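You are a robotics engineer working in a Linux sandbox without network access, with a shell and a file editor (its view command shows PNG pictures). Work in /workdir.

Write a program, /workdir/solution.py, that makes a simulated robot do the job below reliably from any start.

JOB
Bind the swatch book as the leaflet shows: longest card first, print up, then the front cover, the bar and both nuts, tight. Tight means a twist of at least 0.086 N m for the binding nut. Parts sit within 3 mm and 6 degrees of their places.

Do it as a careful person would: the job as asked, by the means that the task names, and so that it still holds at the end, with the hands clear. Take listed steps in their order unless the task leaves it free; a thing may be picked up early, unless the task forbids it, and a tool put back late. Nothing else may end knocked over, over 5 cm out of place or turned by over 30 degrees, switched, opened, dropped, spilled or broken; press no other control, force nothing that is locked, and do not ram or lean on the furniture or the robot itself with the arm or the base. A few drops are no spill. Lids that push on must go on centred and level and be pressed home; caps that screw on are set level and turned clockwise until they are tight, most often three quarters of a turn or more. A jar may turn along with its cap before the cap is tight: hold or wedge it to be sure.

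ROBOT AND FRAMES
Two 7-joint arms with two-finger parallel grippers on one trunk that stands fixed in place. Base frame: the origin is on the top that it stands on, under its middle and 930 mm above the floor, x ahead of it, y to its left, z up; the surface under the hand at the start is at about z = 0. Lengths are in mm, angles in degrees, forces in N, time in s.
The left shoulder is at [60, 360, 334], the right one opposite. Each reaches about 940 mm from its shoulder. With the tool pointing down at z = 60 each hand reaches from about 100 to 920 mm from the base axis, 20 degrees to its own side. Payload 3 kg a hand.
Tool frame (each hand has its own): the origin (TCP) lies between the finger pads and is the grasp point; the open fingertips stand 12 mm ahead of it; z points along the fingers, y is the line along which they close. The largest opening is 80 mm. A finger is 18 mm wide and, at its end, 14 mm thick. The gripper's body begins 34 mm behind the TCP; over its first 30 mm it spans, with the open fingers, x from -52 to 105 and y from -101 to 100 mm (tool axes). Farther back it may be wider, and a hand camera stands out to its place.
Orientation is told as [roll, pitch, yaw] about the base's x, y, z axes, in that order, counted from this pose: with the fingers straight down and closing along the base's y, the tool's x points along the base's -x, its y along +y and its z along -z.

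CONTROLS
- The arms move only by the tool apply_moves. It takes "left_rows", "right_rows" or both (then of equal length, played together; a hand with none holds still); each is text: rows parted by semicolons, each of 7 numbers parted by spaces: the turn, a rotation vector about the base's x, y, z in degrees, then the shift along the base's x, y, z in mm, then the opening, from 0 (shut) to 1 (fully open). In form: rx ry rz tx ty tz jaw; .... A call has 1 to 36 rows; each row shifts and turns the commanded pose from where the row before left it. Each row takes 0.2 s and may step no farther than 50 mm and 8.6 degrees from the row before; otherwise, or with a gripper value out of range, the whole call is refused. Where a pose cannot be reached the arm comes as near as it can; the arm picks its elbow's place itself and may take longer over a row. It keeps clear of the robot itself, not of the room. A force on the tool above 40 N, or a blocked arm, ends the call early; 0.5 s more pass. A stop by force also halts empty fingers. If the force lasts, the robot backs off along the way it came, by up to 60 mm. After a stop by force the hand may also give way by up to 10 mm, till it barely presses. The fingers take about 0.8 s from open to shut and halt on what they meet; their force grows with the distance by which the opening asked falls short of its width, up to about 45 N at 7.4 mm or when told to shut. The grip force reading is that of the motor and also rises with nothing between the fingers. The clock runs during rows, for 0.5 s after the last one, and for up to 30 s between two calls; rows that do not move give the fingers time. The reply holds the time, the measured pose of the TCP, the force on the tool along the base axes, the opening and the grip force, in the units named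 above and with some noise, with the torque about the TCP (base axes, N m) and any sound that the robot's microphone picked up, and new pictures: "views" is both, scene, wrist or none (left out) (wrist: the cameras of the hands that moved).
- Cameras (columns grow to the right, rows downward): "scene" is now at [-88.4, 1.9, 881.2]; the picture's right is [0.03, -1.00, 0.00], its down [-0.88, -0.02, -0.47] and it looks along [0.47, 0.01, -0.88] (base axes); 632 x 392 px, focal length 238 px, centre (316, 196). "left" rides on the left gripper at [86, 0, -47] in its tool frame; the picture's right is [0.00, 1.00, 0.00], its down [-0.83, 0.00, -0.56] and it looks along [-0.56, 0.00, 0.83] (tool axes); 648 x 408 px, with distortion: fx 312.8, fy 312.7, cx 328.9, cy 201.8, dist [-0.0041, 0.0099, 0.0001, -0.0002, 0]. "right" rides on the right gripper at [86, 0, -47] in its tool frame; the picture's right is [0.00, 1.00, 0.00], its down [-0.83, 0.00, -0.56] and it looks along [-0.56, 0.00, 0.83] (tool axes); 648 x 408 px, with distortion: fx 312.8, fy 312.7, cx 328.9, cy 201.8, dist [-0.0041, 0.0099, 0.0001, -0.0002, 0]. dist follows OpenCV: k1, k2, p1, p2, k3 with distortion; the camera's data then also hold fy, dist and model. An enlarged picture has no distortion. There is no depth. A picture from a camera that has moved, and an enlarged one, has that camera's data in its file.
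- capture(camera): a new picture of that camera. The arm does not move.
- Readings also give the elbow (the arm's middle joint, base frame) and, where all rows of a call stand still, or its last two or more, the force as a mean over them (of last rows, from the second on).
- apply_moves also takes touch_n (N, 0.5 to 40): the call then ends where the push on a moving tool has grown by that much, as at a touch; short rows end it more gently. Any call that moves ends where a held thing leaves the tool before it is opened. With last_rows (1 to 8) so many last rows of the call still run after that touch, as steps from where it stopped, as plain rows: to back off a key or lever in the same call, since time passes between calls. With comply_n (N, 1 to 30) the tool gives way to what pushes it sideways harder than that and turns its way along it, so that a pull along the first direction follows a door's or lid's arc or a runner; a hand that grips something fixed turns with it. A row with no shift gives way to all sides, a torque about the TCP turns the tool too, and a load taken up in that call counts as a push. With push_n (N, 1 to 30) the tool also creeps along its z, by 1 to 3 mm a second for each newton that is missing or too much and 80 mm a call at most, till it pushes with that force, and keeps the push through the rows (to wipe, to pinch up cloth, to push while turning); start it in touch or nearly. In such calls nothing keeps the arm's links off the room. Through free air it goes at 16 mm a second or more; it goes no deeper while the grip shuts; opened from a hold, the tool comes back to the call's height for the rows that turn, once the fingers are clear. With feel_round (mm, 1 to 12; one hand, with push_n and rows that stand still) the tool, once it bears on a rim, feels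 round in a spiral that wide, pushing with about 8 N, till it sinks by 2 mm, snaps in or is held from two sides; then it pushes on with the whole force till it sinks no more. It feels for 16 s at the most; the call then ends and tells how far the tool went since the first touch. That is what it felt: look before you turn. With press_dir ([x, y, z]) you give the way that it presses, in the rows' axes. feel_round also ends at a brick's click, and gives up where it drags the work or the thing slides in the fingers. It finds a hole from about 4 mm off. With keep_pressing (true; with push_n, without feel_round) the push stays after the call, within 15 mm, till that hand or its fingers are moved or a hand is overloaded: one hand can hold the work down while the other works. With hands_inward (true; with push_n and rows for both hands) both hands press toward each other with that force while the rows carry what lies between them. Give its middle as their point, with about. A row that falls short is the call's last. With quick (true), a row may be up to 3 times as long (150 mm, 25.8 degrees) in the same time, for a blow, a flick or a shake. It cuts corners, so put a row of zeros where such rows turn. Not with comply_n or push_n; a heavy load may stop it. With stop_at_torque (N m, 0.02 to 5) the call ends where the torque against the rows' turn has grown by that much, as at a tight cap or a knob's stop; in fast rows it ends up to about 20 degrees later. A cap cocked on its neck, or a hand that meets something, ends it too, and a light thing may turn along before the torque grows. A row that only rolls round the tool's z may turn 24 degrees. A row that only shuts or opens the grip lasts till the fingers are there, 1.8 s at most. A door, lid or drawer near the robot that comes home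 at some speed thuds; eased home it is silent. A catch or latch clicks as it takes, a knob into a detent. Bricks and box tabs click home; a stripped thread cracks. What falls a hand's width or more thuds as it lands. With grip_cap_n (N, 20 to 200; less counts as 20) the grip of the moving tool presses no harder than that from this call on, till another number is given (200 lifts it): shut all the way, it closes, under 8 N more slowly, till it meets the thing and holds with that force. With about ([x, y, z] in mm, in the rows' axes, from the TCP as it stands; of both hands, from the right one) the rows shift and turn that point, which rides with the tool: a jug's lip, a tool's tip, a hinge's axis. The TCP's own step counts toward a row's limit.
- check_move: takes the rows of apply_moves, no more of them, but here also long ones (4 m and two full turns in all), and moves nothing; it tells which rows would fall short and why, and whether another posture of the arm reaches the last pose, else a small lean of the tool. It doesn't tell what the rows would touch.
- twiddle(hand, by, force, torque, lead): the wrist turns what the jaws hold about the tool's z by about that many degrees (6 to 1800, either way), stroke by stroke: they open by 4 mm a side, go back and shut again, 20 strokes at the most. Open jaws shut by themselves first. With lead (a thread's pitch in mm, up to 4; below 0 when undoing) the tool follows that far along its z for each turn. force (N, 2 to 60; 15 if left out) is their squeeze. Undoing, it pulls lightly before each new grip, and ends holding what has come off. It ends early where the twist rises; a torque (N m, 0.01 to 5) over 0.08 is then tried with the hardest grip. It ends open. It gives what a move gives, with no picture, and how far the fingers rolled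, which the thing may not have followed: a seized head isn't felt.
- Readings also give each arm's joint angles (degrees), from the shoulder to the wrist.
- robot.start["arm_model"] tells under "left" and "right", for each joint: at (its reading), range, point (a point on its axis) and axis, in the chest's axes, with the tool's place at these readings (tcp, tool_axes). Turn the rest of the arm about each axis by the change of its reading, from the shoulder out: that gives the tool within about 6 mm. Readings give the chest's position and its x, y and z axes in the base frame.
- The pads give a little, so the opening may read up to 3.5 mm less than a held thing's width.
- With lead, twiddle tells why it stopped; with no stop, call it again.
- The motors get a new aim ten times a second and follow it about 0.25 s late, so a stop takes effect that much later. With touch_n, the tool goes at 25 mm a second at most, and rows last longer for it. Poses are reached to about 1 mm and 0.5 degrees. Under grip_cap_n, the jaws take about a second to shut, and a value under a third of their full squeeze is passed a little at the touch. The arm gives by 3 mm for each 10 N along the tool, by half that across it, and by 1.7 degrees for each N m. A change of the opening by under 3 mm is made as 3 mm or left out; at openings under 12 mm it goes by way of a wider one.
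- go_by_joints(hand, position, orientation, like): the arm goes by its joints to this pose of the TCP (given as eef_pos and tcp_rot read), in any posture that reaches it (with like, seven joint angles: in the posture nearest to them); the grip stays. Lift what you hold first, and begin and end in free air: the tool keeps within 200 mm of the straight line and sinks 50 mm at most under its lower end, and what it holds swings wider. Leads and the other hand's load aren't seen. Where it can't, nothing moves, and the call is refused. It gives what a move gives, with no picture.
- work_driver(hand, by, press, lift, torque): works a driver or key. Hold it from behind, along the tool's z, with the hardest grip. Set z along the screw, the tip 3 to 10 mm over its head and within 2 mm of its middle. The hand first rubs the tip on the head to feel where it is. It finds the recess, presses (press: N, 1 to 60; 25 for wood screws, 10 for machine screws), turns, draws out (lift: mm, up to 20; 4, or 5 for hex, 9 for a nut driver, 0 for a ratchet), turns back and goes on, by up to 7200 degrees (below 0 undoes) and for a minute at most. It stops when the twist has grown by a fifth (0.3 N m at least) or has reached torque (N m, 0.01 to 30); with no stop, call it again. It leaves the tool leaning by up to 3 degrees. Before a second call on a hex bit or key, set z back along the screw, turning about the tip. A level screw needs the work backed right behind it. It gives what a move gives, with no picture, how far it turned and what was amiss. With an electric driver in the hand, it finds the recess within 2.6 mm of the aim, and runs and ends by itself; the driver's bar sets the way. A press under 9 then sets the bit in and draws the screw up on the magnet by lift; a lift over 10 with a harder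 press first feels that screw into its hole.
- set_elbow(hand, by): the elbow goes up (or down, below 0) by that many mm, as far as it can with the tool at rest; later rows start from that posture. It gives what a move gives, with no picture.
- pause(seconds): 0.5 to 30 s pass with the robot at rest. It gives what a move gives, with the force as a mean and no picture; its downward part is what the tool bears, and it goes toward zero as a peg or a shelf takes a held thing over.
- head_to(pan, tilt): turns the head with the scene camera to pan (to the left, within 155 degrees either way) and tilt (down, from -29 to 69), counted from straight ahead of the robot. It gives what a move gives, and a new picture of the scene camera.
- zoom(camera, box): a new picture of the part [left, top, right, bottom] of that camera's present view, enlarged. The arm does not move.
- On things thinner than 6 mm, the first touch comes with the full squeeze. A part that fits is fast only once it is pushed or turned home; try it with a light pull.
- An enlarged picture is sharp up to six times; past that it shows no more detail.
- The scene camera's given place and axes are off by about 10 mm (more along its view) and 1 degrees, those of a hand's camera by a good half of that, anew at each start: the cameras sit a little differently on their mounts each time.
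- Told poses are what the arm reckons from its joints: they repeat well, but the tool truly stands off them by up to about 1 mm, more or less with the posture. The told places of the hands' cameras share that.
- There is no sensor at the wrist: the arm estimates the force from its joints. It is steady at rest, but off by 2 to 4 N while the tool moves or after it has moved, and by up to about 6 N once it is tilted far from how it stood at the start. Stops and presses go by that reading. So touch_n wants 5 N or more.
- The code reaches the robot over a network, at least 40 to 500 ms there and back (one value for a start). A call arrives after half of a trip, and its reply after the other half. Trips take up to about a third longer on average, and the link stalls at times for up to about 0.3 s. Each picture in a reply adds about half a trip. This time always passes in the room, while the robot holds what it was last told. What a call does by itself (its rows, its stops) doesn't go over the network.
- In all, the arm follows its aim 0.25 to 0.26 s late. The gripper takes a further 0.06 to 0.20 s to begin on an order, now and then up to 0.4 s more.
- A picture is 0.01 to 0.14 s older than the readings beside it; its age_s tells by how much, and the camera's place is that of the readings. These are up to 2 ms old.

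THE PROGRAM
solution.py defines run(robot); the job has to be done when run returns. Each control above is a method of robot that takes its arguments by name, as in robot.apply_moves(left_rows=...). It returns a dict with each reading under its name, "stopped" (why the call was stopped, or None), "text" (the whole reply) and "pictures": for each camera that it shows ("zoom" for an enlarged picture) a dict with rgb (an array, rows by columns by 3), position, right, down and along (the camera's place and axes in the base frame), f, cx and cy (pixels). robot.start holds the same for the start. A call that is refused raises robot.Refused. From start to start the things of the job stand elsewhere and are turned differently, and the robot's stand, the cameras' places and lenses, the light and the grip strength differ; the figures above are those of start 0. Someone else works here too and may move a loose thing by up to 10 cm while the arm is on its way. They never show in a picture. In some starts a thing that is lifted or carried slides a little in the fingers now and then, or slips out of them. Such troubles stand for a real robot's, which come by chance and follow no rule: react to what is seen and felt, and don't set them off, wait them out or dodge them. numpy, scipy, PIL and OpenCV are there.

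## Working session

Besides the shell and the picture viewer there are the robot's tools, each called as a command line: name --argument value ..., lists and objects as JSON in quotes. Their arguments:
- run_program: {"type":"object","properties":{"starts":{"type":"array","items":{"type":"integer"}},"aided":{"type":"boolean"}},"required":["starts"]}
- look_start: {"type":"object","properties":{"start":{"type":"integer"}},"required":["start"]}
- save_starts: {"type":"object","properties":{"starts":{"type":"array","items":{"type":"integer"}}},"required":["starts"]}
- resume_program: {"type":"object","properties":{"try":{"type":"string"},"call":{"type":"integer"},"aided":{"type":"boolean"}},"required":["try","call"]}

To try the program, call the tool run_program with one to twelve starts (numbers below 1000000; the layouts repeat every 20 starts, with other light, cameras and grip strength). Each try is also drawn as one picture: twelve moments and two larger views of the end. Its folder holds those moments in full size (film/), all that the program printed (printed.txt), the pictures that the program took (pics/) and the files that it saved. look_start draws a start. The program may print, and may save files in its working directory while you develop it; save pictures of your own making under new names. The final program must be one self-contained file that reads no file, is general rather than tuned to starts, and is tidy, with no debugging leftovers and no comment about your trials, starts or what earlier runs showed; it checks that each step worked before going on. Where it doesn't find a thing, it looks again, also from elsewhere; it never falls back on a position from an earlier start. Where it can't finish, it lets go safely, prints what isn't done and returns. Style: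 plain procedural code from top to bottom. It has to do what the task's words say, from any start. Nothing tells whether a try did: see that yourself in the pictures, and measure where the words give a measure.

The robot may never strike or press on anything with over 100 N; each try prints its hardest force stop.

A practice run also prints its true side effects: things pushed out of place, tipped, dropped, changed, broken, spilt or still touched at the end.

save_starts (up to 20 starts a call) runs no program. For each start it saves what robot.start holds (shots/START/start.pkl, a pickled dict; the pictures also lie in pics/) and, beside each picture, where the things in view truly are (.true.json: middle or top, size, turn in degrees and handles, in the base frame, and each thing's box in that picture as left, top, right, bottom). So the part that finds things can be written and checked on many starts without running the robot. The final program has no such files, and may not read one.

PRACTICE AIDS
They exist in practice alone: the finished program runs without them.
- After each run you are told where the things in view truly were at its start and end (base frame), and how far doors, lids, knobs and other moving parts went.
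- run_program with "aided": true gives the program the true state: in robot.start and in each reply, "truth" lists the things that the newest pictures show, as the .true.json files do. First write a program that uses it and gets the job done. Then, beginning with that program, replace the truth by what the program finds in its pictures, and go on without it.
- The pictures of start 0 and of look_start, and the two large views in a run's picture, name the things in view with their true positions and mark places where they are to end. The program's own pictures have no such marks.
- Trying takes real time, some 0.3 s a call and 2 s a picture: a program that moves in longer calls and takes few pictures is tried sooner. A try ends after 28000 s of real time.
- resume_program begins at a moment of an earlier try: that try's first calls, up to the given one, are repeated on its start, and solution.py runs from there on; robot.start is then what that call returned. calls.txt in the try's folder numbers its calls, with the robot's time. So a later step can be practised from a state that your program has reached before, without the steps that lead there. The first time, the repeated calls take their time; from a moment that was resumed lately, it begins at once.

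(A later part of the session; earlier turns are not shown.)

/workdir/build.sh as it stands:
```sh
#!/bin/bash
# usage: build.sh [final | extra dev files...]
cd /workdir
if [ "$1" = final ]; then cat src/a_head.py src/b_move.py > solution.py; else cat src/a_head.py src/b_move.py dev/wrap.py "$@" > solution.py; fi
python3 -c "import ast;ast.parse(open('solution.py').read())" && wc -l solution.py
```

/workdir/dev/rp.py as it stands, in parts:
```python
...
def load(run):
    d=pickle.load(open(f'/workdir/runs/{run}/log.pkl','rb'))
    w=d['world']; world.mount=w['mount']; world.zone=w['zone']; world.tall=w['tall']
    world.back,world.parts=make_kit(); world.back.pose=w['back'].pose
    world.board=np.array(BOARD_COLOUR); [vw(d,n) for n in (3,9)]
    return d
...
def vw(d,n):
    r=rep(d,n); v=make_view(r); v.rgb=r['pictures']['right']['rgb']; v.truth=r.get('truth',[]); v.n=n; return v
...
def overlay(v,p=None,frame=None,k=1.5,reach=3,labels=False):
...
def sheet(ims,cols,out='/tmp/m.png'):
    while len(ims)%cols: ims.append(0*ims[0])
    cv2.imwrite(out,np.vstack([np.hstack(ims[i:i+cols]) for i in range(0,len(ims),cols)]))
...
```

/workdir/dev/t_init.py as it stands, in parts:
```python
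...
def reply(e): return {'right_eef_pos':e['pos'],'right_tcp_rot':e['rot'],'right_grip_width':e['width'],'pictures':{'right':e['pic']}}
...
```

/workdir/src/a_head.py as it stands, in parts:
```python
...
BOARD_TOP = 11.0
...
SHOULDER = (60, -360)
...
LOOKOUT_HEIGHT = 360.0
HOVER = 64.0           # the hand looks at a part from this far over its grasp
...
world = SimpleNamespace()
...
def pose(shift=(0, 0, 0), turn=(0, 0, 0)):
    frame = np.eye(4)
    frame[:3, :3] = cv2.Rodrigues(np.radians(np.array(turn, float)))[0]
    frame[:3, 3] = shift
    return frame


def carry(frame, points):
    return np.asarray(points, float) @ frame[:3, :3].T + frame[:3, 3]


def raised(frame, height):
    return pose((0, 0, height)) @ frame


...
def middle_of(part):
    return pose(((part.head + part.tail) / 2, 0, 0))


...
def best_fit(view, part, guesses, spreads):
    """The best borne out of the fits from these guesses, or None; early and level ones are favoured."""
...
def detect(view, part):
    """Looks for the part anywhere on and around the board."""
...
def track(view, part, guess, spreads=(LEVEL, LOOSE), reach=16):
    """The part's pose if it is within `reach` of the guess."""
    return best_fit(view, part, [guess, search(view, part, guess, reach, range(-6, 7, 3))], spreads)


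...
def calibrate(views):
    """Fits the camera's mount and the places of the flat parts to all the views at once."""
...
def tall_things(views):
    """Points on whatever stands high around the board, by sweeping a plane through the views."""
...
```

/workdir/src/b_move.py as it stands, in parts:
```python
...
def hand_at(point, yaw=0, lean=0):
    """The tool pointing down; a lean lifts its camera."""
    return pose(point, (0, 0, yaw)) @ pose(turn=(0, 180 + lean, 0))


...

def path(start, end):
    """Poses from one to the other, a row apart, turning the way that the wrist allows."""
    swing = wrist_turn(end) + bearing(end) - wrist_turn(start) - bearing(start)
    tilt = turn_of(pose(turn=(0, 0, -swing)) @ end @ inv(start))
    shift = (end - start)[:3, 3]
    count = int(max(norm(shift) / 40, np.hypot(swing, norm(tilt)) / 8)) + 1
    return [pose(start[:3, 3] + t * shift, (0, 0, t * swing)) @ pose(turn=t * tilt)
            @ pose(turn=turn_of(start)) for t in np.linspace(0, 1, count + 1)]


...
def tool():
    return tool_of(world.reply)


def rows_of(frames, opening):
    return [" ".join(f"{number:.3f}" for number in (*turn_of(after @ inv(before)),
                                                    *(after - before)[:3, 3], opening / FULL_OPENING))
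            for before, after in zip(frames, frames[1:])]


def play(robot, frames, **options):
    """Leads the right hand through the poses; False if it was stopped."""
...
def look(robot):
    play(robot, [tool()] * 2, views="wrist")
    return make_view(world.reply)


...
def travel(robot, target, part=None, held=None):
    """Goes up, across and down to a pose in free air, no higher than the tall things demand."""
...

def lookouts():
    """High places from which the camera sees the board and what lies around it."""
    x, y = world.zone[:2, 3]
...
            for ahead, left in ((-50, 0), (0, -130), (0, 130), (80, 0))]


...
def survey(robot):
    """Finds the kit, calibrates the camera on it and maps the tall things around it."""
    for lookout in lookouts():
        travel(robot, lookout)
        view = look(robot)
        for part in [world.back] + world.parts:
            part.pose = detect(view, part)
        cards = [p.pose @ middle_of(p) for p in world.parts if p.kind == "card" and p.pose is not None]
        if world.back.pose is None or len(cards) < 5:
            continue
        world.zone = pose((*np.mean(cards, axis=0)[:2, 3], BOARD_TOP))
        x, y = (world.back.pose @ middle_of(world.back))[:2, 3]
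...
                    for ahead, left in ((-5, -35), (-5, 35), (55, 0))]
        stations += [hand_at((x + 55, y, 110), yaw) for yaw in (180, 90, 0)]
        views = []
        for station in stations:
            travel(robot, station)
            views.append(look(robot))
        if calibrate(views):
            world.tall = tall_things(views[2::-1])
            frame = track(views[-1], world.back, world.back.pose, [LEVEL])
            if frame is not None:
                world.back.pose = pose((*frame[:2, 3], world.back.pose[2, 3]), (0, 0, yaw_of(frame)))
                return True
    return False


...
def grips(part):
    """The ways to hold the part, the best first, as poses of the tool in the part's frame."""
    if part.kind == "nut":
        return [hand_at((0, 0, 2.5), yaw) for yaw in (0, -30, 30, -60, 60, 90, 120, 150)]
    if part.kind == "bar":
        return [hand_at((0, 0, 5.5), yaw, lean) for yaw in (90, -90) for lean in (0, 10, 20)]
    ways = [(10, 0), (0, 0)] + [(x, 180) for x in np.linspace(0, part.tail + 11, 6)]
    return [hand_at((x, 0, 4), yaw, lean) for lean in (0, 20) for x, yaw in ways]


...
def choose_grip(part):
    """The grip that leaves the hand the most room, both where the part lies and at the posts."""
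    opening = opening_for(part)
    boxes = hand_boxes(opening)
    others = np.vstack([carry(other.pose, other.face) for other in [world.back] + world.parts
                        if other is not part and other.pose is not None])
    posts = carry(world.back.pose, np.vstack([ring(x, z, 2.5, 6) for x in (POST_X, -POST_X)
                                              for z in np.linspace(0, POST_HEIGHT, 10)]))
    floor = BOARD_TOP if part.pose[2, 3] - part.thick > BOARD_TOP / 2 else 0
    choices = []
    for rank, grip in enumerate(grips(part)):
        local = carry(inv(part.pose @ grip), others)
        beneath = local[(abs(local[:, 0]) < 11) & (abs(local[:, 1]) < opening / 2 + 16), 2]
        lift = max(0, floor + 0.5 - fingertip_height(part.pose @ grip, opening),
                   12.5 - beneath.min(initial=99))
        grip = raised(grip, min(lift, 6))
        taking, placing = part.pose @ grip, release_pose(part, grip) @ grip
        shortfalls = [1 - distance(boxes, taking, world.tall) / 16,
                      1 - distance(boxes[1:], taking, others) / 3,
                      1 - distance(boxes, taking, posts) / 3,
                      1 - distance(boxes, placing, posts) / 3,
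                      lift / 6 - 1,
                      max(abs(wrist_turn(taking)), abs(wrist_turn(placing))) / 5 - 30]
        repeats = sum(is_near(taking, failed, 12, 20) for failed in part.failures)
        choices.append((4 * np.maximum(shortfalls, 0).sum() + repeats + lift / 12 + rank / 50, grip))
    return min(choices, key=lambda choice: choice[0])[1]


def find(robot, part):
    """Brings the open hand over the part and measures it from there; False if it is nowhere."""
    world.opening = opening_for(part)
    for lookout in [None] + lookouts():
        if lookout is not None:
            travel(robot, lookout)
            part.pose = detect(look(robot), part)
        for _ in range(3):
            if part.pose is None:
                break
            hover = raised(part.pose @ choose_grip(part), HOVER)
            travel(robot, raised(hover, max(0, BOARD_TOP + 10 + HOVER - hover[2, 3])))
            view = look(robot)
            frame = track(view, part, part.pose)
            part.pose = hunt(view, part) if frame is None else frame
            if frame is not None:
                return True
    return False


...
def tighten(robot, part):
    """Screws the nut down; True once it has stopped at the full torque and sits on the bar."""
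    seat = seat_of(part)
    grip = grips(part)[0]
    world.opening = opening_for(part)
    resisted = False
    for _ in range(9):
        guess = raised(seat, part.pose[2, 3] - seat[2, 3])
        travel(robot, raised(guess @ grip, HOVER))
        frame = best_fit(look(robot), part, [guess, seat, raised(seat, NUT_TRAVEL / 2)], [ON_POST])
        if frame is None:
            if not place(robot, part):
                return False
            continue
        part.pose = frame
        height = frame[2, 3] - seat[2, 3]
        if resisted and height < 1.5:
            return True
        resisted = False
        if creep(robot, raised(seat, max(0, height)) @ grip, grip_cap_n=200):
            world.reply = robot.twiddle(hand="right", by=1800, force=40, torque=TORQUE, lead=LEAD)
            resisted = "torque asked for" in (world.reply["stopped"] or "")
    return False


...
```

```bash
cd /workdir && ls shots | head -30; python3 - <<'E'
import json,glob
for s in range(20):
    T={}
    for f in glob.glob(f'shots/{s}/pics/*.true.json')+glob.glob(f'shots/{s}/*.true.json'):
        j=json.load(open(f)); j=j if isinstance(j,list) else j.get('things',j)
        for t in j: T.setdefault(t['name'],t)
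    print(s,[ (k[:12],T[k].get('centre')) for k in ('back cover','front cover','swatch book leaflet','rubber stamp') if k in T])
E
```

```text
0
1
10
11
12
13
14
15
16
17
18
19
2
3
4
5
6
7
8
9
0 [('back cover', [325.0, 5.0, 34.0]), ('front cover', [280.0, -107.0, 21.0])]
1 [('back cover', [325.0, -45.0, 34.0]), ('front cover', [280.0, -157.0, 21.0]), ('swatch book ', [679.0, -33.0, 133.0]), ('rubber stamp', [280.0, -340.0, 39.0])]
2 [('back cover', [325.0, 5.0, 34.0]), ('front cover', [280.0, -107.0, 21.0])]
3 [('back cover', [325.0, 5.0, 34.0]), ('front cover', [280.0, -107.0, 21.0]), ('swatch book ', [663.0, -27.0, 133.0])]
4 [('back cover', [325.0, 55.0, 34.0]), ('front cover', [280.0, -57.0, 21.0])]
5 [('back cover', [325.0, -45.0, 34.0]), ('front cover', [280.0, -157.0, 21.0]), ('swatch book ', [669.0, -45.0, 133.0]), ('rubber stamp', [280.0, -340.0, 39.0])]
6 [('back cover', [325.0, 5.0, 34.0]), ('front cover', [280.0, -107.0, 21.0])]
7 [('back cover', [325.0, 5.0, 34.0]), ('front cover', [280.0, -107.0, 21.0]), ('swatch book ', [686.0, -22.0, 133.0])]
8 [('back cover', [325.0, 5.0, 34.0]), ('front cover', [280.0, -107.0, 21.0]), ('swatch book ', [670.0, 0.0, 133.0])]
9 [('back cover', [275.0, 55.0, 34.0]), ('front cover', [230.0, -57.0, 21.0]), ('swatch book ', [617.0, 56.0, 133.0])]
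10 [('back cover', [325.0, 5.0, 34.0]), ('front cover', [280.0, -107.0, 21.0]), ('swatch book ', [680.0, 17.0, 133.0])]
11 [('back cover', [325.0, -95.0, 34.0]), ('front cover', [280.0, -207.0, 21.0]), ('swatch book ', [676.0, -87.0, 133.0])]
12 [('back cover', [325.0, -95.0, 34.0]), ('front cover', [280.0, -207.0, 21.0]), ('swatch book ', [680.0, -124.0, 133.0])]
13 [('back cover', [325.0, 5.0, 34.0]), ('front cover', [280.0, -107.0, 21.0])]
14 [('back cover', [325.0, 5.0, 34.0]), ('front cover', [280.0, -107.0, 21.0])]
15 [('back cover', [325.0, -95.0, 34.0]), ('front cover', [280.0, -207.0, 21.0]), ('swatch book ', [675.0, -95.0, 133.0])]
16 [('back cover', [325.0, -45.0, 34.0]), ('front cover', [280.0, -157.0, 21.0])]
17 [('back cover', [325.0, -45.0, 34.0]), ('front cover', [280.0, -157.0, 21.0])]
18 [('back cover', [325.0, 105.0, 34.0]), ('front cover', [280.0, -7.0, 21.0]), ('swatch book ', [688.0, 96.0, 133.0])]
19 [('back cover', [325.0, 5.0, 34.0]), ('front cover', [280.0, -107.0, 21.0]), ('rubber stamp', [280.0, -290.0, 39.0])]
```

```bash
cd /workdir && cat > /tmp/exp.py <<'E'

def run(robot):
    world.reply = robot.start; world.opening = 60
    print(robot.start['text'][:1500])
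    t = tool()
    for name, target in (('down', hand_at((298, -207, 26))), ('lean', hand_at((298, -207, 26), 0, 20)), ('180', hand_at((288, -207, 90), 180))):
        o = robot.check_move(right_rows=';'.join(rows_of(path(t, target), 60)))
        print(name, o['text'][:900], list(o))
    play(robot, path(tool(), hand_at((298, -207, 26))), touch_n=8)
    print(world.reply['text'][:900])
    o = robot.go_by_joints(hand='right', position=[298, -207, 90], orientation=[0, 0, 0])
    print(o['text'][:900]); world.reply = o
    play(robot, path(tool(), hand_at((298, -207, 26))), touch_n=8)
    print(world.reply['text'][:900])
E
cat src/a_head.py src/b_move.py /tmp/exp.py > solution.py
```

```text
(no output)
```

resume_program --try "016_start52" --call 136

```text
start 52: the program ran to its end; ended at 259 s after 6 calls; force stops 0; side effects: none; picture: runs/017_start52/film.png
truly, at the start (base frame, mm): back cover middle [325.0, -95.0, 34.0], turned -90.0 degrees; red sample card middle [435.0, -207.0, 21.0], turned -90.0 degrees; blue sample card middle [310.0, 95.0, 21.0], turned -90.0 degrees; green sample card middle [305.0, -285.0, 21.0], turned -90.0 degrees; white sample card middle [450.0, 17.0, 21.0], turned -90.0 degrees; purple sample card middle [295.0, 17.0, 21.0], turned -90.0 degrees; orange sample card middle [460.0, -285.0, 21.0], turned -90.0 degrees; yellow sample card middle [465.0, 95.0, 21.0], turned -90.0 degrees; front cover middle [280.0, -207.0, 21.0], turned -90.0 degrees; binding bar middle [450.0, -95.0, 15.0], turned 0.0 degrees; binding nut middle [505.0, -67.0, 17.0], turned -90.0 degrees; binding nut middle [505.0, -123.0, 17.0], turned -90.0 degrees; sponge middle [510.0, -410.0, 16.0]; outsize tag pack middle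 [390.0, -400.0, 18.0], turned 174.0 degrees; rubber stamp middle [280.0, -390.0, 39.0], turned -90.0 degrees; swatch book leaflet middle [680.0, -124.0, 133.0], turned -93.0 degrees
truly, at the end (base frame, mm): back cover middle [325.0, -95.0, 34.0], turned -90.0 degrees; red sample card middle [329.0, -95.0, 16.0], turned -90.0 degrees; blue sample card middle [335.0, -94.0, 19.0], turned -91.0 degrees; green sample card middle [339.0, -94.0, 22.0], turned -91.0 degrees; white sample card middle [344.0, -94.0, 25.0], turned -91.0 degrees; front cover middle [280.0, -207.0, 21.0], turned -90.0 degrees; binding bar middle [450.0, -95.0, 15.0], turned 0.0 degrees; binding nut middle [505.0, -67.0, 17.0], turned -90.0 degrees; binding nut middle [505.0, -123.0, 17.0], turned -90.0 degrees; beige work board middle [375.0, -95.0, 10.0], turned -90.0 degrees; printed sheet middle [555.0, 439.0, 118.0], its own corners [[750.0, 245.0, 118.0], [659.0, 693.0, 118.0], [360.0, 632.0, 118.0], [451.0, 185.0, 118.0]], 100% lying open; printed sheet middle [555.0, 436.0, 118.0], its own corners [[748.0, 241.0, 118.0], [661.0, 689.0, 118.0], [361.0, 631.0, 118.0], [449.0, 182.0, 118.0]], 100% lying open; printed sheet middle [555.0, 432.0, 117.0], its own corners [[750.0, 238.0, 117.0], [659.0, 686.0, 117.0], [360.0, 626.0, 117.0], [451.0, 178.0, 117.0]], 100% lying open; printed sheet middle [555.0, 429.0, 117.0], its own corners [[749.0, 234.0, 117.0], [660.0, 683.0, 117.0], [361.0, 624.0, 117.0], [450.0, 175.0, 117.0]], 100% lying open; printed sheet middle [555.0, 426.0, 116.0], its own corners [[751.0, 233.0, 116.0], [658.0, 680.0, 116.0], [359.0, 619.0, 116.0], [452.0, 171.0, 116.0]], 100% lying open; printed sheet middle [555.0, 422.0, 116.0], its own corners [[749.0, 228.0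, 116.0], [660.0, 676.0, 116.0], [361.0, 617.0, 116.0], [450.0, 169.0, 116.0]], 100% lying open
other posture of the arm reaches the last pose) ['stopped', 'text', 'right hand would fall short', 'pictures']
time_s: 249.9
left_eef_pos: [399.7, 559.9, 360.6]
left_tcp_rot: [0.0, 0.0, 0.0]
left_force: [1.8, -0.1, -0.9]
left_wrist_torque: [0.02, 0.2, 0.0]
left_grip_width: 80.0
left_gripper_force: 0.1
left_joint angles: [-4.9, -30.9, -22.8, 142.5, -12.4, 66.9, -19.7]
left_elbow: [-38.9, 384.1, 643.8]
right_eef_pos: [297.6, -207.4, 86.2]
right_tcp_rot: [0.0, -0.1, 0.3]
right_force: [0.6, 1.0, 0.3]
right_wrist_torque: [0.0, 0.22, 0.12]
right_grip_width: 60.4
right_gripper_force: 0.0
right_joint angles: [87.8, -11.5, -70.0, 173.5, -46.6, 15.0, 63.5]
right_elbow: [136.0, -397.9, 649.0]
right hand out of reach, approached as far as the arm can: row 1 (row 1: the arm would meet the robot's body; short by 28.0 mm and 0.0 degrees)
right joints allow a turn about the tool's z of: [50.0, 0.0]
chest position: [0.1, 0.0, 334.1]
chest axes: [[1.0, 0.0, 0.0], [0.0, 1.0, 0.0], [0.0, 0.0, 1.0]]
head pan, tilt: [
time_s: 255.0
left_eef_pos: [399.6, 560.0, 360.5]
left_tcp_rot: [0.0, 0.0, 0.0]
left_force: [1.8, -0.2, -0.9]
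left_wrist_torque: [0.05, 0.19, 0.0]
left_grip_width: 80.0
left_gripper_force: 0.1
left_joint angles: [-4.9, -30.9, -22.8, 142.5, -12.4, 66.9, -19.7]
left_elbow: [-38.9, 384.1, 643.8]
right_eef_pos: [298.3, -207.2, 90.3]
right_tcp_rot: [0.0, -0.1, 0.0]
right_force: [-1.6, 1.4, -0.1]
right_wrist_torque: [0.01, -0.06, -0.09]
right_grip_width: 60.4
right_gripper_force: 0.0
right_joint angles: [-26.3, -16.6, 76.3, 172.4, 55.1, 19.8, -4.0]
right_elbow: [31.1, -255.9, 642.1]
chest position: [0.1, 0.0, 334.1]
chest axes: [[1.0, 0.0, 0.0], [0.0, 1.0, 0.0], [0.0, 0.0, 1.0]]
head pan, tilt: [-11.6, 61.9]
time_s: 258.8
left_eef_pos: [399.6, 560.0, 360.6]
left_tcp_rot: [0.0, 0.0, 0.0]
left_force: [1.7, 0.1, -0.5]
left_wrist_torque: [0.02, 0.2, -0.01]
left_grip_width: 80.0
left_gripper_force: 0.1
left_joint angles: [-4.9, -30.9, -22.8, 142.5, -12.5, 66.9, -19.7]
left_elbow: [-38.9, 384.1, 643.8]
right_eef_pos: [297.7, -206.4, 25.5]
right_tcp_rot: [0.0, -0.1, 0.0]
right_force: [0.5, 1.8, 0.9]
right_wrist_torque: [-0.11, 0.05, 0.13]
right_grip_width: 60.4
right_gripper_force: 0.0
right_joint angles: [-61.5, -35.3, 120.2, 162.8, 94.3, 30.0, -31.0]
right_elbow: [19.0, -136.1, 568.1]
right joints allow a turn about the tool's z of: [150.0, -180.0]
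chest position: [0.1, 0.0, 334.1]
chest axes: [[1.0, 0.0, 0.0], [0.0, 1.0, 0.0], [0.0, 0.0, 1.0]]
head pan, tilt: [-11.6, 61.9]
```

```bash
cd /workdir && export OMP_NUM_THREADS=1; cat > /tmp/t.py <<'E'
import sys; sys.path.insert(0,'dev')
from rp import *
ims=[]; maps=[]
for s in (45,48,46):
    d=load(f'016_start{s}'); v=vw(d,7); im=overlay(v,k=1)
    T=world.tall; 
    top={}
    for x,y,z in T: top[x,y]=max(z,top.get((x,y),0))
    P=np.array([(x,y,z) for (x,y),z in top.items()])
    y0=world.back.pose[1,3]
    m=np.full((408,648,3),255,np.uint8)
    f=lambda x,y:(int(324-(y-y0)*0.6),int(400-(x-150)*0.6))
    for x,y,z in P: cv2.circle(m,f(x,y),2,tuple(int(c) for c in cv2.applyColorMap(np.uint8([[min(255,z*1.5)]]),cv2.COLORMAP_JET)[0,0]),-1)
    cv2.polylines(m,[np.array([f(x,y+y0-5) for x,y in ((751,316),(658,764),(359,702),(452,254))])],True,(0,0,0))
    cv2.polylines(m,[np.array([f(x,y+y0-5) for x,y in ((415,171),(515,171),(515,219),(415,219))])],True,(0,160,160))
    ims.append(im); maps.append(m)
sheet(ims+maps,3)
E
python3 /tmp/t.py
```

```text
(no output)
```

View /tmp/m.png

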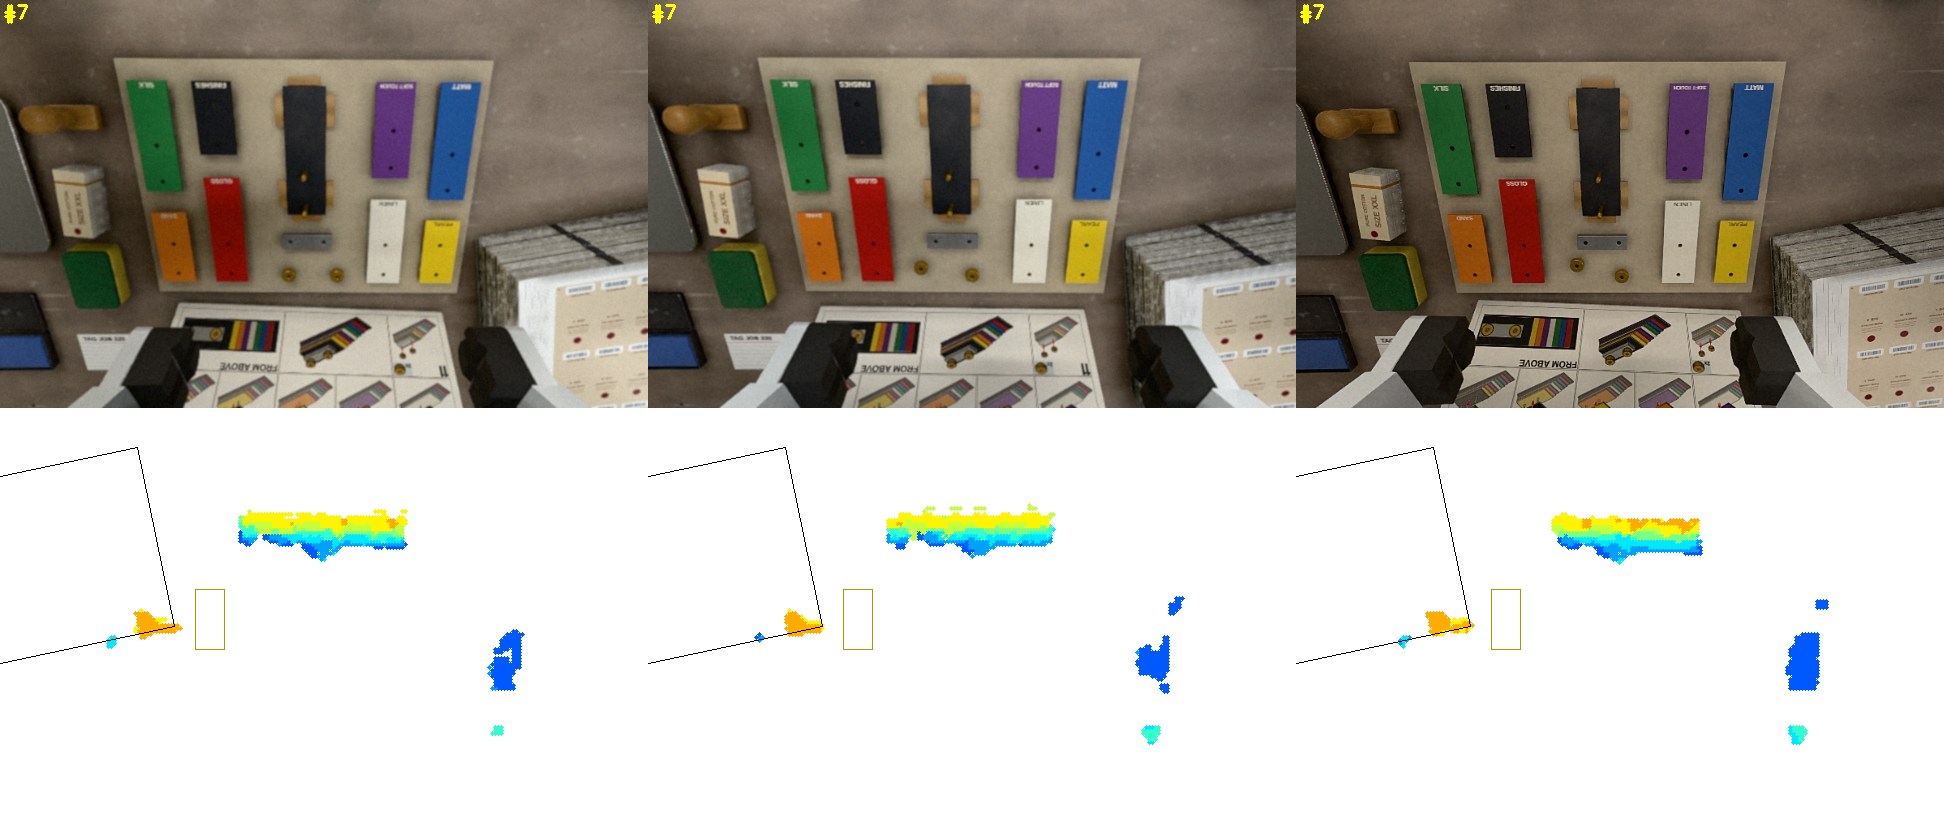

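```bash
cd /workdir && export OMP_NUM_THREADS=1; cat > /tmp/t.py <<'E'
import pickle,numpy as np,glob
np.set_printoptions(precision=0,suppress=True,linewidth=200)
for run in sorted(glob.glob('runs/01[56]_*')):
    d=pickle.load(open(f'{run}/log.pkl','rb')); L=[o for _,_,o in d['log'] if 'right_joint angles' in o]
    J=np.array([o['right_joint angles'] for o in L])
    short=[i+1 for i,(_,_,o) in enumerate(d['log']) if any('reach' in k for k in o)]
    print(run[5:],'y0 %4.0f'%d['world']['back'].pose[1,3],'min',J.min(0),'max',J.max(0),'short',short[:6])
E
python3 /tmp/t.py; F='s/stopped in row . .right hand.: the force on the tool.*/STOP/; s/apply_m //; s/\{.views.: .wrist.\}/LOOK/; s/\{.touch_n.: 8.0\}/T/'; sed -n '/^#226 /,/^#246 /p' runs/016_start45/trace.txt | sed -E "$F" | cut -c1-150;
```

```text
015_start41 y0  -45 min [   2.  -25.  -67.  112.  -80.   -1. -132.] max [117.  40.  28. 171.  56.  80. 119.] short []
015_start42 y0    5 min [   8.  -19.  -48.  101.  -65.    1. -128.] max [102.  44.  25. 167.  38.  78. 120.] short []
015_start43 y0    4 min [   7.  -19.  -26.  104.  -21.    1. -127.] max [ 71.  44.  26. 167.  31.  78.  57.] short []
015_start44 y0   56 min [  24.  -14.  -35.   92.  -54.    5. -122.] max [ 87.  50.  20. 162.  33.  77. 120.] short []
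016_start45 y0  -45 min [   9.  -25.  -66.   84.  -69.   -1. -135.] max [116.  49.  24. 174.  63.  79. 119.] short [48, 50, 51, 52]
016_start46 y0    4 min [   9.  -20.  -49.  104.  -66.    1. -127.] max [103.  44.  28. 167.  38.  78. 120.] short []
016_start47 y0    5 min [  11.  -18.  -49.  104.  -62.    1. -127.] max [102.  44.  25. 167.  36.  78. 120.] short []
016_start48 y0    5 min [   5.  -18.  -48.   73.  -71.    1. -125.] max [102.  53.  27. 167.  37.  78. 119.] short []
016_start49 y0   56 min [ -12.  -25.  -45.   96.  -71.   -1. -111.] max [107.  49.  56. 169.  35.  80. 119.] short []
016_start50 y0    5 min [   4.  -18.  -49.  104.  -68.    1. -127.] max [103.  44.  28. 167.  36.  78. 120.] short []
016_start51 y0  -95 min [   1.  -30. -102.  115.  -20.  -12. -141.] max [148.  59.  28. 174.  95.  82. 120.] short []
016_start52 y0  -95 min [   2.  -38. -127.  120. -108.  -12. -140.] max [153.  36.  28. 174.  32.  82.  64.] short [137, 138, 140, 142, 143, 144]
#226 509.6 1 LOOK [504.7, -72.1, 25.3] [0.0, 0.1, 29.9] F [0.2, 0.9, 0.8] w 31.0  
    track inner nut [504.5 -72.3  22.7] [ 0. -0. -0.] T[396.0, -45.0, 53.0] 84.0 0 T[505.0, -73.0, 17.0] -90.0 0 (0.0s)
#227 511.6 1 {'grip_cap_n': 20} [504.7, -72.1, 25.3] [0.0, 0.2, 29.9] F [0.3, 0.8, 0.9] w 19.4  
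#228 514.4 2 T [504.8, -72.1, 81.8] [0.0, 0.2, 29.9] F [-0.6, 1.1, 0.2] w 19.4  
#229 515.8 4  [349.1, -45.7, 83.1] [-0.2, -0.2, 30.2] F [1.1, 2.5, -0.3] w 19.4  
#230 516.6 1 LOOK [349.4, -44.5, 83.7] [-0.1, -0.2, 30.2] F [0.6, 2.3, -0.3] w 19.4  
    measure_held [0.5 0.2 2.4] [-0.   0.1 29.9] (0.0s)
#231 518.1 1 T [349.9, -44.7, 71.2] [-0.1, -0.3, 30.2] F [-0.3, 2.7, 0.8] w 19.4 STOP
#232 518.9 1 T [348.5, -44.9, 66.6] [0.2, 0.4, 29.7] F [-1.4, 2.8, 0.7] w 19.1  
#233 519.6 1 LOOK [348.5, -44.8, 66.7] [0.3, 0.4, 29.8] F [-1.3, 2.2, 0.5] w 19.1  
    measure_held [1.3 0.7 1.2] [ 1.1  6.4 30. ] (1.3s)
#234 522.2 1 T [348.4, -44.9, 82.4] [0.3, 0.4, 29.7] F [-1.2, 2.3, -0.6] w 19.1  
#235 523.0 1  [349.5, -44.5, 82.3] [-0.4, 0.2, 30.3] F [0.6, 1.9, -0.7] w 19.1  
#236 523.7 1 LOOK [349.6, -44.6, 82.3] [-0.4, 0.2, 30.2] F [0.5, 1.8, -0.7] w 19.1  
    measure_held [1.5 0.8 1. ] [ 0.7  6.1 29.9] (1.3s)
#237 525.9 1  [350.8, -44.2, 81.2] [0.9, 6.5, 30.0] F [-1.3, 2.4, -0.9] w 19.1  
#238 526.7 1 LOOK [350.7, -44.1, 81.4] [0.9, 6.4, 30.0] F [-1.1, 2.3, -0.9] w 19.1  
    measure_held [1.6 0.7 1. ] [ 0.7  6.1 29.9] (0.0s)
#239 528.2 1 T [350.2, -44.0, 69.8] [0.7, 5.9, 30.0] F [1.9, 1.0, -1.5] w 19.1 STOP
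#240 528.9 1 T [350.3, -44.2, 64.6] [0.6, 5.9, 29.9] F [-1.5, -0.1, 2.0] w 19.1  
#241 529.7 1 LOOK [350.2, -44.2, 64.5] [0.6, 5.9, 29.9] F [-1.0, -0.1, 1.4] w 19.1  
    measure_held [1.7 0.8 1.1] [ 0.7  6.1 29.9] (0.0s)
#242 531.1 1  [351.4, -44.3, 64.6] [0.7, 6.2, 30.0] F [0.6, 1.5, 0.7] w 31.9  
    choose_grip [0.  0.  2.5] [ 0. -0.  0.] (0.0s)
#243 533.1 7  [349.0, -44.5, 132.2] [0.1, 0.1, -0.1] F [-1.7, 1.1, -1.0] w 31.9  
#244 533.9 1 LOOK [348.9, -44.6, 132.1] [0.1, 0.2, 0.1] F [-1.7, 1.0, -1.1] w 31.9  
    track inner nut [347.5 -45.   64.6] [-0.   0.   0.1] T[397.0, -45.0, 53.0] 84.0 0 T[349.0, -45.0, 57.0] -105.0 0 (0.0s)
    place =========== inner nut True book [372.9 -44.9  15. ] [0.  0.  0.1] (3.4s)
#245 534.8 1  [348.6, -44.6, 130.9] [0.0, -0.3, 0.1] F [-1.0, 1.4, -0.7] w 31.9  
#246 535.6 1 LOOK [348.6, -44.6, 130.9] [0.1, -0.3, 0.1] F [-1.0, 1.3, -0.7] w 31.9  
```

```bash
cd /workdir && export OMP_NUM_THREADS=1; cat > /tmp/t.py <<'E'
import pickle,numpy as np,glob
np.set_printoptions(precision=1,suppress=True,linewidth=200)
for run in ('runs/016_start46','runs/016_start51'):
    d=pickle.load(open(f'{run}/log.pkl','rb')); c=np.array(d['start']['right_eef_pos']); print(run)
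    for i,(name,k,o) in enumerate(d['log'][:68]):
        if 'right_rows' not in k: continue
        R=np.array([r.split() for r in k['right_rows'].split(';')],float); st=R[:,3:6].sum(0); c=c+st
        if o['stopped']: c=np.array(o['right_eef_pos'])
        if i>14 and (run[-1]=='6' or i<45): print(i+1,'step',st,'e',np.array(o['right_eef_pos'])-c,'T' if 'touch_n' in k else '', 'STOP' if o['stopped'] else '')
E
python3 /tmp/t.py
```

```text
runs/016_start46
16 step [ 108.4 -104.1  -20.4] e [ 0.5 -0.5  1.1]  
17 step [0. 0. 0.] e [ 0.3 -0.3  1.2]  
18 step [  0.8   0.6 -64.8] e [ 0.  -0.2  0.1] T 
19 step [0. 0. 0.] e [-0.1 -0.1  0.3]  
20 step [0. 0. 0.] e [-0.1 -0.1  0.3]  
21 step [ 0.   0.  49.2] e [-0.2  0.1  0.5] T 
22 step [-105.   111.5   -0.2] e [ 0.3  0.6 -0.3]  
23 step [0. 0. 0.] e [ 0.3  0.5 -0.2]  
24 step [ -0.5  -0.7 -16.4] e [0.5 0.2 0.3] T 
25 step [0. 0. 0.] e [0.5 0.2 0.6]  
26 step [ -0.2   0.3 -29.6] e [0.4 0.3 0.6] T 
27 step [0. 0. 0.] e [0.4 0.2 0.7]  
28 step [0. 0. 0.] e [0.4 0.2 0.7]  
29 step [ 0.1 -0.  63.4] e [0.9 0.2 0.4]  
30 step [0. 0. 0.] e [0.5 0.3 0.6]  
31 step [-25.3 189.6  -1.4] e [ 0.8 -0.2 -0.1]  
32 step [0. 0. 0.] e [ 0.5 -0.2 -0.1]  
33 step [  0.    0.7 -63.2] e [ 0.8 -0.4  0. ] T 
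34 step [0. 0. 0.] e [ 0.6 -0.3  0.2]  
35 step [0. 0. 0.] e [ 0.6 -0.3  0.2]  
36 step [ 0.   0.  49.3] e [ 0.2 -0.7  0.4] T 
37 step [  25.3 -189.5   -0.1] e [ 0.4 -0.4  0.7]  
38 step [0. 0. 0.] e [0.5 0.3 0.5]  
39 step [ -0.3  -0.9 -17.1] e [0.5 0.4 0.5] T 
40 step [0. 0. 0.] e [0.5 0.3 0.6]  
41 step [  0.   -0.1 -27.8] e [ 0.3 -0.6  0.5] T 
42 step [0. 0. 0.] e [ 0.3 -0.6  0.7]  
43 step [0. 0. 0.] e [ 0.2 -0.5  0.6]  
44 step [ 0.4  0.8 63.1] e [ 0.6 -0.5  0.2]  
45 step [0. 0. 0.] e [ 0.5 -0.4  0.2]  
46 step [ -34.8 -190.3   -3.8] e [ 0.5 -0.1  0.5]  
47 step [0. 0. 0.] e [ 0.5 -0.2  0.4]  
48 step [ -0.2   0.3 -64.2] e [ 0.1 -0.6  0.6] T 
49 step [0. 0. 0.] e [ 0.1 -0.6  0.8]  
50 step [0. 0. 0.] e [ 0.1 -0.5  0.8]  
51 step [ 0.   0.  48.9] e [ 0.4 -0.6 -0.1] T 
52 step [ 34.2 189.4   0.9] e [ 0.6 -1.2  0.5]  
53 step [0. 0. 0.] e [-0.3 -0.1  0.4]  
54 step [  0.8  -0.2 -17.5] e [-0.4  0.3  0.8] T 
55 step [0. 0. 0.] e [-0.4  0.3  0.9]  
56 step [  0.1  -0.4 -24.7] e [-0.2  0.2  0.5] T 
57 step [0. 0. 0.] e [-0.2  0.1  0.5]  
58 step [0. 0. 0.] e [-0.1  0.2  0.6]  
59 step [ 0.2  0.  63.3] e [ 0.1 -0.   0.7]  
60 step [0. 0. 0.] e [ 0.1 -0.   0.6]  
61 step [104.5 112.7  -7. ] e [ 0.4 -0.5  0.9]  
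62 step [0. 0. 0.] e [ 0.3 -0.6  1. ]  
63 step [  0.7   0.6 -65. ] e [ 0.2 -0.3  0.8] T 
64 step [0. 0. 0.] e [ 0.1 -0.3  1. ]  
65 step [0. 0. 0.] e [0.4 0.  1.1]  
66 step [ 0.   0.  49.1] e [-0.2 -0.4  0.6] T 
67 step [-105.  -112.5    0.5] e [0.1 0.1 0.6]  
68 step [0. 0. 0.] e [0.1 0.2 0.6]  
runs/016_start51
16 step [ 105.9 -114.3  -20.4] e [-0.1 -0.4 -0.3]  
17 step [0. 0. 0.] e [-0.4 -0.5 -0.6]  
18 step [  0.8   0.1 -64.1] e [-0.9 -0.6 -0.7] T 
19 step [0. 0. 0.] e [-1.  -0.5 -0.5]  
20 step [0. 0. 0.] e [-1.  -0.5 -0.6]  
21 step [ 0.   0.  49.4] e [-1.  -0.6 -0.9] T 
22 step [-105.   112.     0.3] e [-1.1 -0.1  0. ]  
23 step [0. 0. 0.] e [-0.7 -0.5 -0.1]  
24 step [ -0.3  -0.1 -17.9] e [-0.2 -0.1  0.1] T 
25 step [0. 0. 0.] e [-0.5 -0.2  0.1]  
26 step [ -0.1  -0.3 -29.9] e [-0.8 -0.2 -0. ] T 
27 step [0. 0. 0.] e [-0.8 -0.4 -0. ]  
28 step [0. 0. 0.] e [-0.8 -0.4 -0. ]  
29 step [ 0.6  0.3 63.6] e [-0.5  0.  -0.1]  
30 step [0. 0. 0.] e [-0.4  0.  -0.1]  
31 step [-25.7 189.5  -1.4] e [ 0.5 -1.4 -0.5]  
32 step [0. 0. 0.] e [-0.6  0.1 -0.4]  
33 step [  0.3  -0.1 -63.8] e [-0.8 -0.6 -0.4] T 
34 step [0. 0. 0.] e [-0.8 -0.5 -0.3]  
35 step [0. 0. 0.] e [-0.8 -0.5 -0.3]  
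36 step [ 0.   0.  49.3] e [-0.3 -0.6  0.1] T 
37 step [  24.6 -189.9   -0.4] e [-0.9 -0.9 -0.1]  
38 step [0. 0. 0.] e [-0.6 -0.3 -0.2]  
39 step [  0.6   0.3 -16.8] e [-0.1 -0.3 -0.9] T 
40 step [0. 0. 0.] e [-0.1 -0.3 -0.9]  
41 step [ -0.5   0.  -26.4] e [-0.3 -0.4 -0.5] T 
42 step [0. 0. 0.] e [-0.5 -0.4 -0.3]  
43 step [0. 0. 0.] e [-0.6 -0.2 -0.4]  
44 step [ 0.6 -0.  62.3] e [-0.6 -0.4 -0.8]  
45 step [0. 0. 0.] e [-0.5 -0.3 -0.7]  
```

```bash
cd /workdir && export OMP_NUM_THREADS=1; cat > /tmp/t.py <<'E'
import pickle,numpy as np,glob
np.set_printoptions(precision=1,suppress=True,linewidth=200)
d=pickle.load(open('runs/016_start45/log.pkl','rb'))
for n in range(46,56):
    o=d['log'][n-1][2]; print(n,o['right_eef_pos'],o['right_joint angles'],[v for k,v in o.items() if 'reach' in k])
rows=[]
for run in sorted(glob.glob('runs/01[56]_*')):
    d=pickle.load(open(f'{run}/log.pkl','rb'))
    from scipy.spatial.transform import Rotation
    for _,_,o in d['log']:
        if 'right_joint angles' not in o: continue
        z=Rotation.from_euler('xyz',o['right_tcp_rot'],degrees=True).apply((0,0,1)); p=np.array(o['right_eef_pos'])+207*z
        rows.append((np.hypot(p[0]-60,p[1]+360),o['right_joint angles'][3]))
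rows=np.array(rows)
for lo in range(280,380,10):
    m=(rows[:,0]>=lo)&(rows[:,0]<lo+10)
    if m.any(): print(lo,m.sum(),rows[m,1].min(),rows[m,1].max())
E
python3 /tmp/t.py
```

```text
46 [382.6, -44.4, 94.5] [61.9, 12.1, -16.0, 146.5, 8.7, 22.2, 38.1] []
47 [382.5, -44.4, 94.5] [61.9, 12.1, -16.0, 146.5, 8.7, 22.2, 38.1] []
48 [275.9, -194.1, 94.5] [69.7, -11.4, -38.3, 173.7, -67.1, 23.8, -45.9] ["row 19 (row 19: the arm would meet the robot's body; short by 10.0 mm and 7.0 degrees)"]
49 [276.0, -194.1, 94.5] [69.6, -11.3, -38.2, 173.7, -67.0, 23.8, -45.9] []
50 [276.0, -194.1, 94.5] [69.6, -11.3, -38.2, 173.7, -67.0, 23.8, -45.9] ["row 1 (row 1: the arm would meet the robot's body; short by 10.0 mm and 8.0 degrees)"]
51 [275.8, -195.0, 93.2] [69.4, -11.0, -38.3, 173.7, -67.8, 23.4, -45.9] ["row 1 (row 1: the arm would meet the robot's body; short by 16.0 mm and 7.0 degrees)"]
52 [275.8, -194.9, 93.3] [69.4, -11.1, -38.3, 173.7, -67.8, 23.4, -45.9] ["row 1 (row 1: the arm would meet the robot's body; short by 17.0 mm and 8.0 degrees)"]
53 [275.8, -194.9, 93.3] [69.4, -11.1, -38.3, 173.7, -67.8, 23.4, -45.9] []
54 [347.7, -234.7, 89.9] [59.9, -4.3, -40.2, 170.8, -13.1, 13.0, 32.7] []
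55 [347.6, -234.7, 89.8] [59.9, -4.2, -40.2, 170.8, -13.1, 13.0, 32.7] []
280 34 163.1 173.9
290 6 164.5 173.8
310 24 162.2 171.4
320 24 149.0 168.9
330 61 157.0 167.3
340 43 160.1 165.4
350 6 160.8 163.6
360 32 149.1 162.1
370 9 151.4 154.5
```

```bash
cd /workdir && export OMP_NUM_THREADS=1; F='s/stopped in row . .right hand.: the force on the tool.*/STOP/; s/apply_m //; s/\{.views.: .wrist.\}/LOOK/; s/\{.touch_n.: 8.0\}/T/'; sed -n '/^#47 /,/^#56 /p' runs/016_start45/trace.txt | sed -E "$F" | cut -c1-150; cat > /tmp/t.py <<'E'
import sys; sys.path.insert(0,'dev')
from rp import *
for s in (45,51,52,48,46,47,49,50):
    d=load(f'016_start{s}'); T=world.tall-(*(world.back.pose@middle_of(world.back))[:2,3]-(325,0),0); m=(T[:,1]<-220)&(T[:,0]<330); 
    t=T[m]; print(s,len(t),t.min(0),t.max(0))
E
python3 /tmp/t.py; grep -h choose_grip runs/016*/trace.txt | sed -E 's/ \(.*//; s/-0\./0./g; s/ +/ /g' | sort | uniq -c | sort -rn | head -20
```

```text
#47 78.3 1 LOOK [382.5, -44.4, 94.5] [-0.1, 0.0, 0.0] F [-0.7, 3.0, 1.6] w 60.0  
    track blue card [335.5 -44.9  20.3] [-0.  -0.1  0.2] T[335.0, -45.0, 20.0] -90.0 0 (0.0s)
    place =========== blue card True book [372.3 -44.7  15. ] [0.  0.  0.1] (0.6s)
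    choose_grip [-91.   0.   4.] [  0.  20. 180.] (0.0s)
#48 83.0 25  [275.9, -194.1, 94.5] [0.2, 15.8, 141.7] F [-0.8, 3.3, 0.7] w 60.0  
#49 83.9 1 LOOK [276.0, -194.1, 94.5] [0.2, 15.7, 141.6] F [-0.7, 3.3, 0.7] w 60.0  
    track green card [ 304.9 -234.6   21.7] [ 0. -0.  0.] T[305.0, -235.0, 21.0] -90.0 0 (0.0s)
    choose_grip [-91.    0.    4.2] [  0.  20. 180.] (0.0s)
#50 84.8 5  [276.0, -194.1, 94.5] [0.2, 15.7, 141.6] F [-0.7, 3.3, 0.7] w 60.0  
#51 85.6 5 T [275.8, -195.0, 93.2] [0.2, 15.7, 142.1] F [0.3, 3.5, 1.2] w 60.0  
#52 86.4 5 T [275.8, -194.9, 93.3] [0.2, 15.7, 142.1] F [0.2, 3.5, 1.1] w 60.0  
#53 87.1 1 LOOK [275.8, -194.9, 93.3] [0.2, 15.7, 142.1] F [0.3, 3.5, 1.1] w 60.0  
    track green card [ 304.8 -234.4   21.5] [0. 0. 0.] T[305.0, -235.0, 21.0] -90.0 0 (0.0s)
    choose_grip [10.  0.  4.] [ 0. -0.  0.] (0.0s)
#54 91.8 20  [347.7, -234.7, 89.9] [-0.2, 0.1, -0.2] F [-0.4, 2.0, 0.2] w 60.0  
#55 92.6 1 LOOK [347.6, -234.7, 89.8] [-0.2, 0.1, -0.1] F [-0.1, 2.1, 0.8] w 60.0  
    track green card [ 305.2 -234.8   21.7] [ 0.  -0.1  0. ] T[305.0, -235.0, 21.0] -90.0 0 (0.0s)
    choose_grip [10.  0.  4.] [ 0. -0.  0.] (0.0s)
#56 95.9 2 T [347.3, -234.5, 26.3] [0.1, 0.1, 0.0] F [-1.5, 2.2, -0.1] w 60.0  
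45 50 [ 274.06 -295.06   24.  ] [ 284.06 -280.06   72.  ]
51 46 [ 274.97 -310.06   12.  ] [ 279.97 -285.06   72.  ]
    116  choose_grip [10. 0. 4.] [ 0. 0. 0.]
     30  choose_grip [0. 0. 2.5] [ 0. 0. 0.]
     13  choose_grip [10. 0. 9.5] [ 0. 0. 0.]
     13  choose_grip [0. 0. 2.5] [ 0. 0. -30.]
     10  choose_grip [10. 0. 9.] [ 0. 0. 0.]
     10  choose_grip [10. 0. 8.9] [ 0. 0. 0.]
      9  choose_grip [0. 0. 5.5] [ 0. 0. 90.]
      6  choose_grip [10. 0. 9.1] [ 0. 0. 0.]
      6  choose_grip [0. 0. 5.9] [ 0. 10. 90.]
      6  choose_grip [-51. 0. 4.] [ 0. 20. 180.]
      5  choose_grip [10. 0. 9.2] [ 0. 0. 0.]
      5  choose_grip [10. 0. 8.8] [ 0. 0. 0.]
      5  choose_grip [10. 0. 4.] [ 0. 20. 0.]
      5  choose_grip [0. 0. 4.] [ 0. 0. 180.]
      5  choose_grip [0. 0. 2.5] [ 0. 0. 30.]
      4  choose_grip [10. 0. 9.3] [ 0. 0. 0.]
      3  choose_grip [10. 0. 9.7] [ 0. 0. 0.]
      3  choose_grip [10. 0. 9.4] [ 0. 0. 0.]
      3  choose_grip [-51. 0. 5.] [ 0. 20. 180.]
      2  choose_grip [10. 0. 8.7] [ 0. 0. 0.]Traceback (most recent call last):
  File "/tmp/t.py", line 5, in <module>
    t=T[m]; print(s,len(t),t.min(0),t.max(0))
                           ~~~~~^^^
    return umr_minimum(a, axis, None, out, keepdims, initial, where)
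ValueError: zero-size array to reduction operation minimum which has no identity
```

```bash
cd /workdir && export OMP_NUM_THREADS=1; python3 - <<'E'
p='src/b_move.py'; s=open(p).read()
old=s[s.index("        stations = [hand_at((x + ahead, y + left, LOOKOUT_HEIGHT), 0, 15)\n                    for ahead, left in ((-5"):s.index("            frame = track(views[-1], world.back")]
new='''        triples = [[look_from(robot, lookout_at(x + ahead + dx, y + left + dy))
                    for dx, dy in ((0, 0), (-60, -35), (-60, 35))]
                   for ahead, left in ((150, -130), (150, 130), (55, 0))]
        views = [look_from(robot, hand_at((x + 55, y, 110), yaw)) for yaw in (180, 90, 0)]
        if calibrate(triples[-1] + views):
            world.tall = np.vstack([tall_things(triple) for triple in triples])
'''
s=s.replace(old,new)
s=s.replace('''def lookouts():
    """High places from which the camera sees the board and what lies around it."""
    x, y = world.zone[:2, 3]
    return [hand_at((x + ahead, y + left, LOOKOUT_HEIGHT), 0, 15)
            for ahead, left in ((-50, 0), (0, -130), (0, 130), (80, 0))]
''','''def look_from(robot, station):
    travel(robot, station)
    return look(robot)


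def lookout_at(x, y):
    return hand_at((x, y, LOOKOUT_HEIGHT), 0, 15)


def lookouts():
    """High places from which the camera sees the board and what lies around it."""
    x, y = world.zone[:2, 3]
    return [lookout_at(x + dx, y + dy) for dx, dy in ((-50, 0), (0, -130), (0, 130), (80, 0))]
''')
s=s.replace('''        travel(robot, lookout)
        view = look(robot)
''','''        view = look_from(robot, lookout)
''')
s=s.replace('''            travel(robot, lookout)
            part.pose = detect(look(robot), part)
''','''            part.pose = detect(look_from(robot, lookout), part)
''')
s=s.replace('''            travel(robot, raised(hover, max(0, BOARD_TOP + 10 + HOVER - hover[2, 3])))
            view = look(robot)
''','''            view = look_from(robot, raised(hover, max(0, BOARD_TOP + 10 + HOVER - hover[2, 3])))
''')
s=s.replace('''        travel(robot, raised(guess @ grip, HOVER))
        frame = best_fit(look(robot), part,''','''        view = look_from(robot, raised(guess @ grip, HOVER))
        frame = best_fit(view, part,''')
s=s.replace("for lean in (0, 20) for x, yaw in ways]","for x, yaw in ways for lean in (0, 20)]")
s=s.replace('''def path(start, end):''','''def wrist_reach(frame):
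    """How far the wrist is from the shoulder's axis; too near it, the arm folds onto itself."""
    return norm(carry(frame, (0, 0, -207))[:2] - SHOULDER)


def path(start, end):''')
s=s.replace('''                      lift / 6 - 1,
''','''                      lift / 6 - 1,
                      8 - min(wrist_reach(taking), wrist_reach(placing)) / 40,
''')
s=s.replace("rank / 50","rank / 25")
open(p,'w').write(s)
E
cat > dev/stop0.py <<'E'
def place(robot, part):
    for p in world.parts:
        if p.pose is not None: choose_grip(p)
    raise _Stop
E
./build.sh dev/stop0.py; sed -n '/^def survey/,/^# ---/p' src/b_move.py
```

```text
987 solution.py
def survey(robot):
    """Finds the kit, calibrates the camera on it and maps the tall things around it."""
    for lookout in lookouts():
        view = look_from(robot, lookout)
        for part in [world.back] + world.parts:
            part.pose = detect(view, part)
        cards = [p.pose @ middle_of(p) for p in world.parts if p.kind == "card" and p.pose is not None]
        if world.back.pose is None or len(cards) < 5:
            continue
        world.zone = pose((*np.mean(cards, axis=0)[:2, 3], BOARD_TOP))
        x, y = (world.back.pose @ middle_of(world.back))[:2, 3]
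        triples = [[look_from(robot, lookout_at(x + ahead + dx, y + left + dy))
                    for dx, dy in ((0, 0), (-60, -35), (-60, 35))]
                   for ahead, left in ((150, -130), (150, 130), (55, 0))]
        views = [look_from(robot, hand_at((x + 55, y, 110), yaw)) for yaw in (180, 90, 0)]
        if calibrate(triples[-1] + views):
            world.tall = np.vstack([tall_things(triple) for triple in triples])
            frame = track(views[-1], world.back, world.back.pose, [LEVEL])
            if frame is not None:
                world.back.pose = pose((*frame[:2, 3], world.back.pose[2, 3]), (0, 0, yaw_of(frame)))
                return True
    return False


# ---------------------------------------------------------------- taking a part
```

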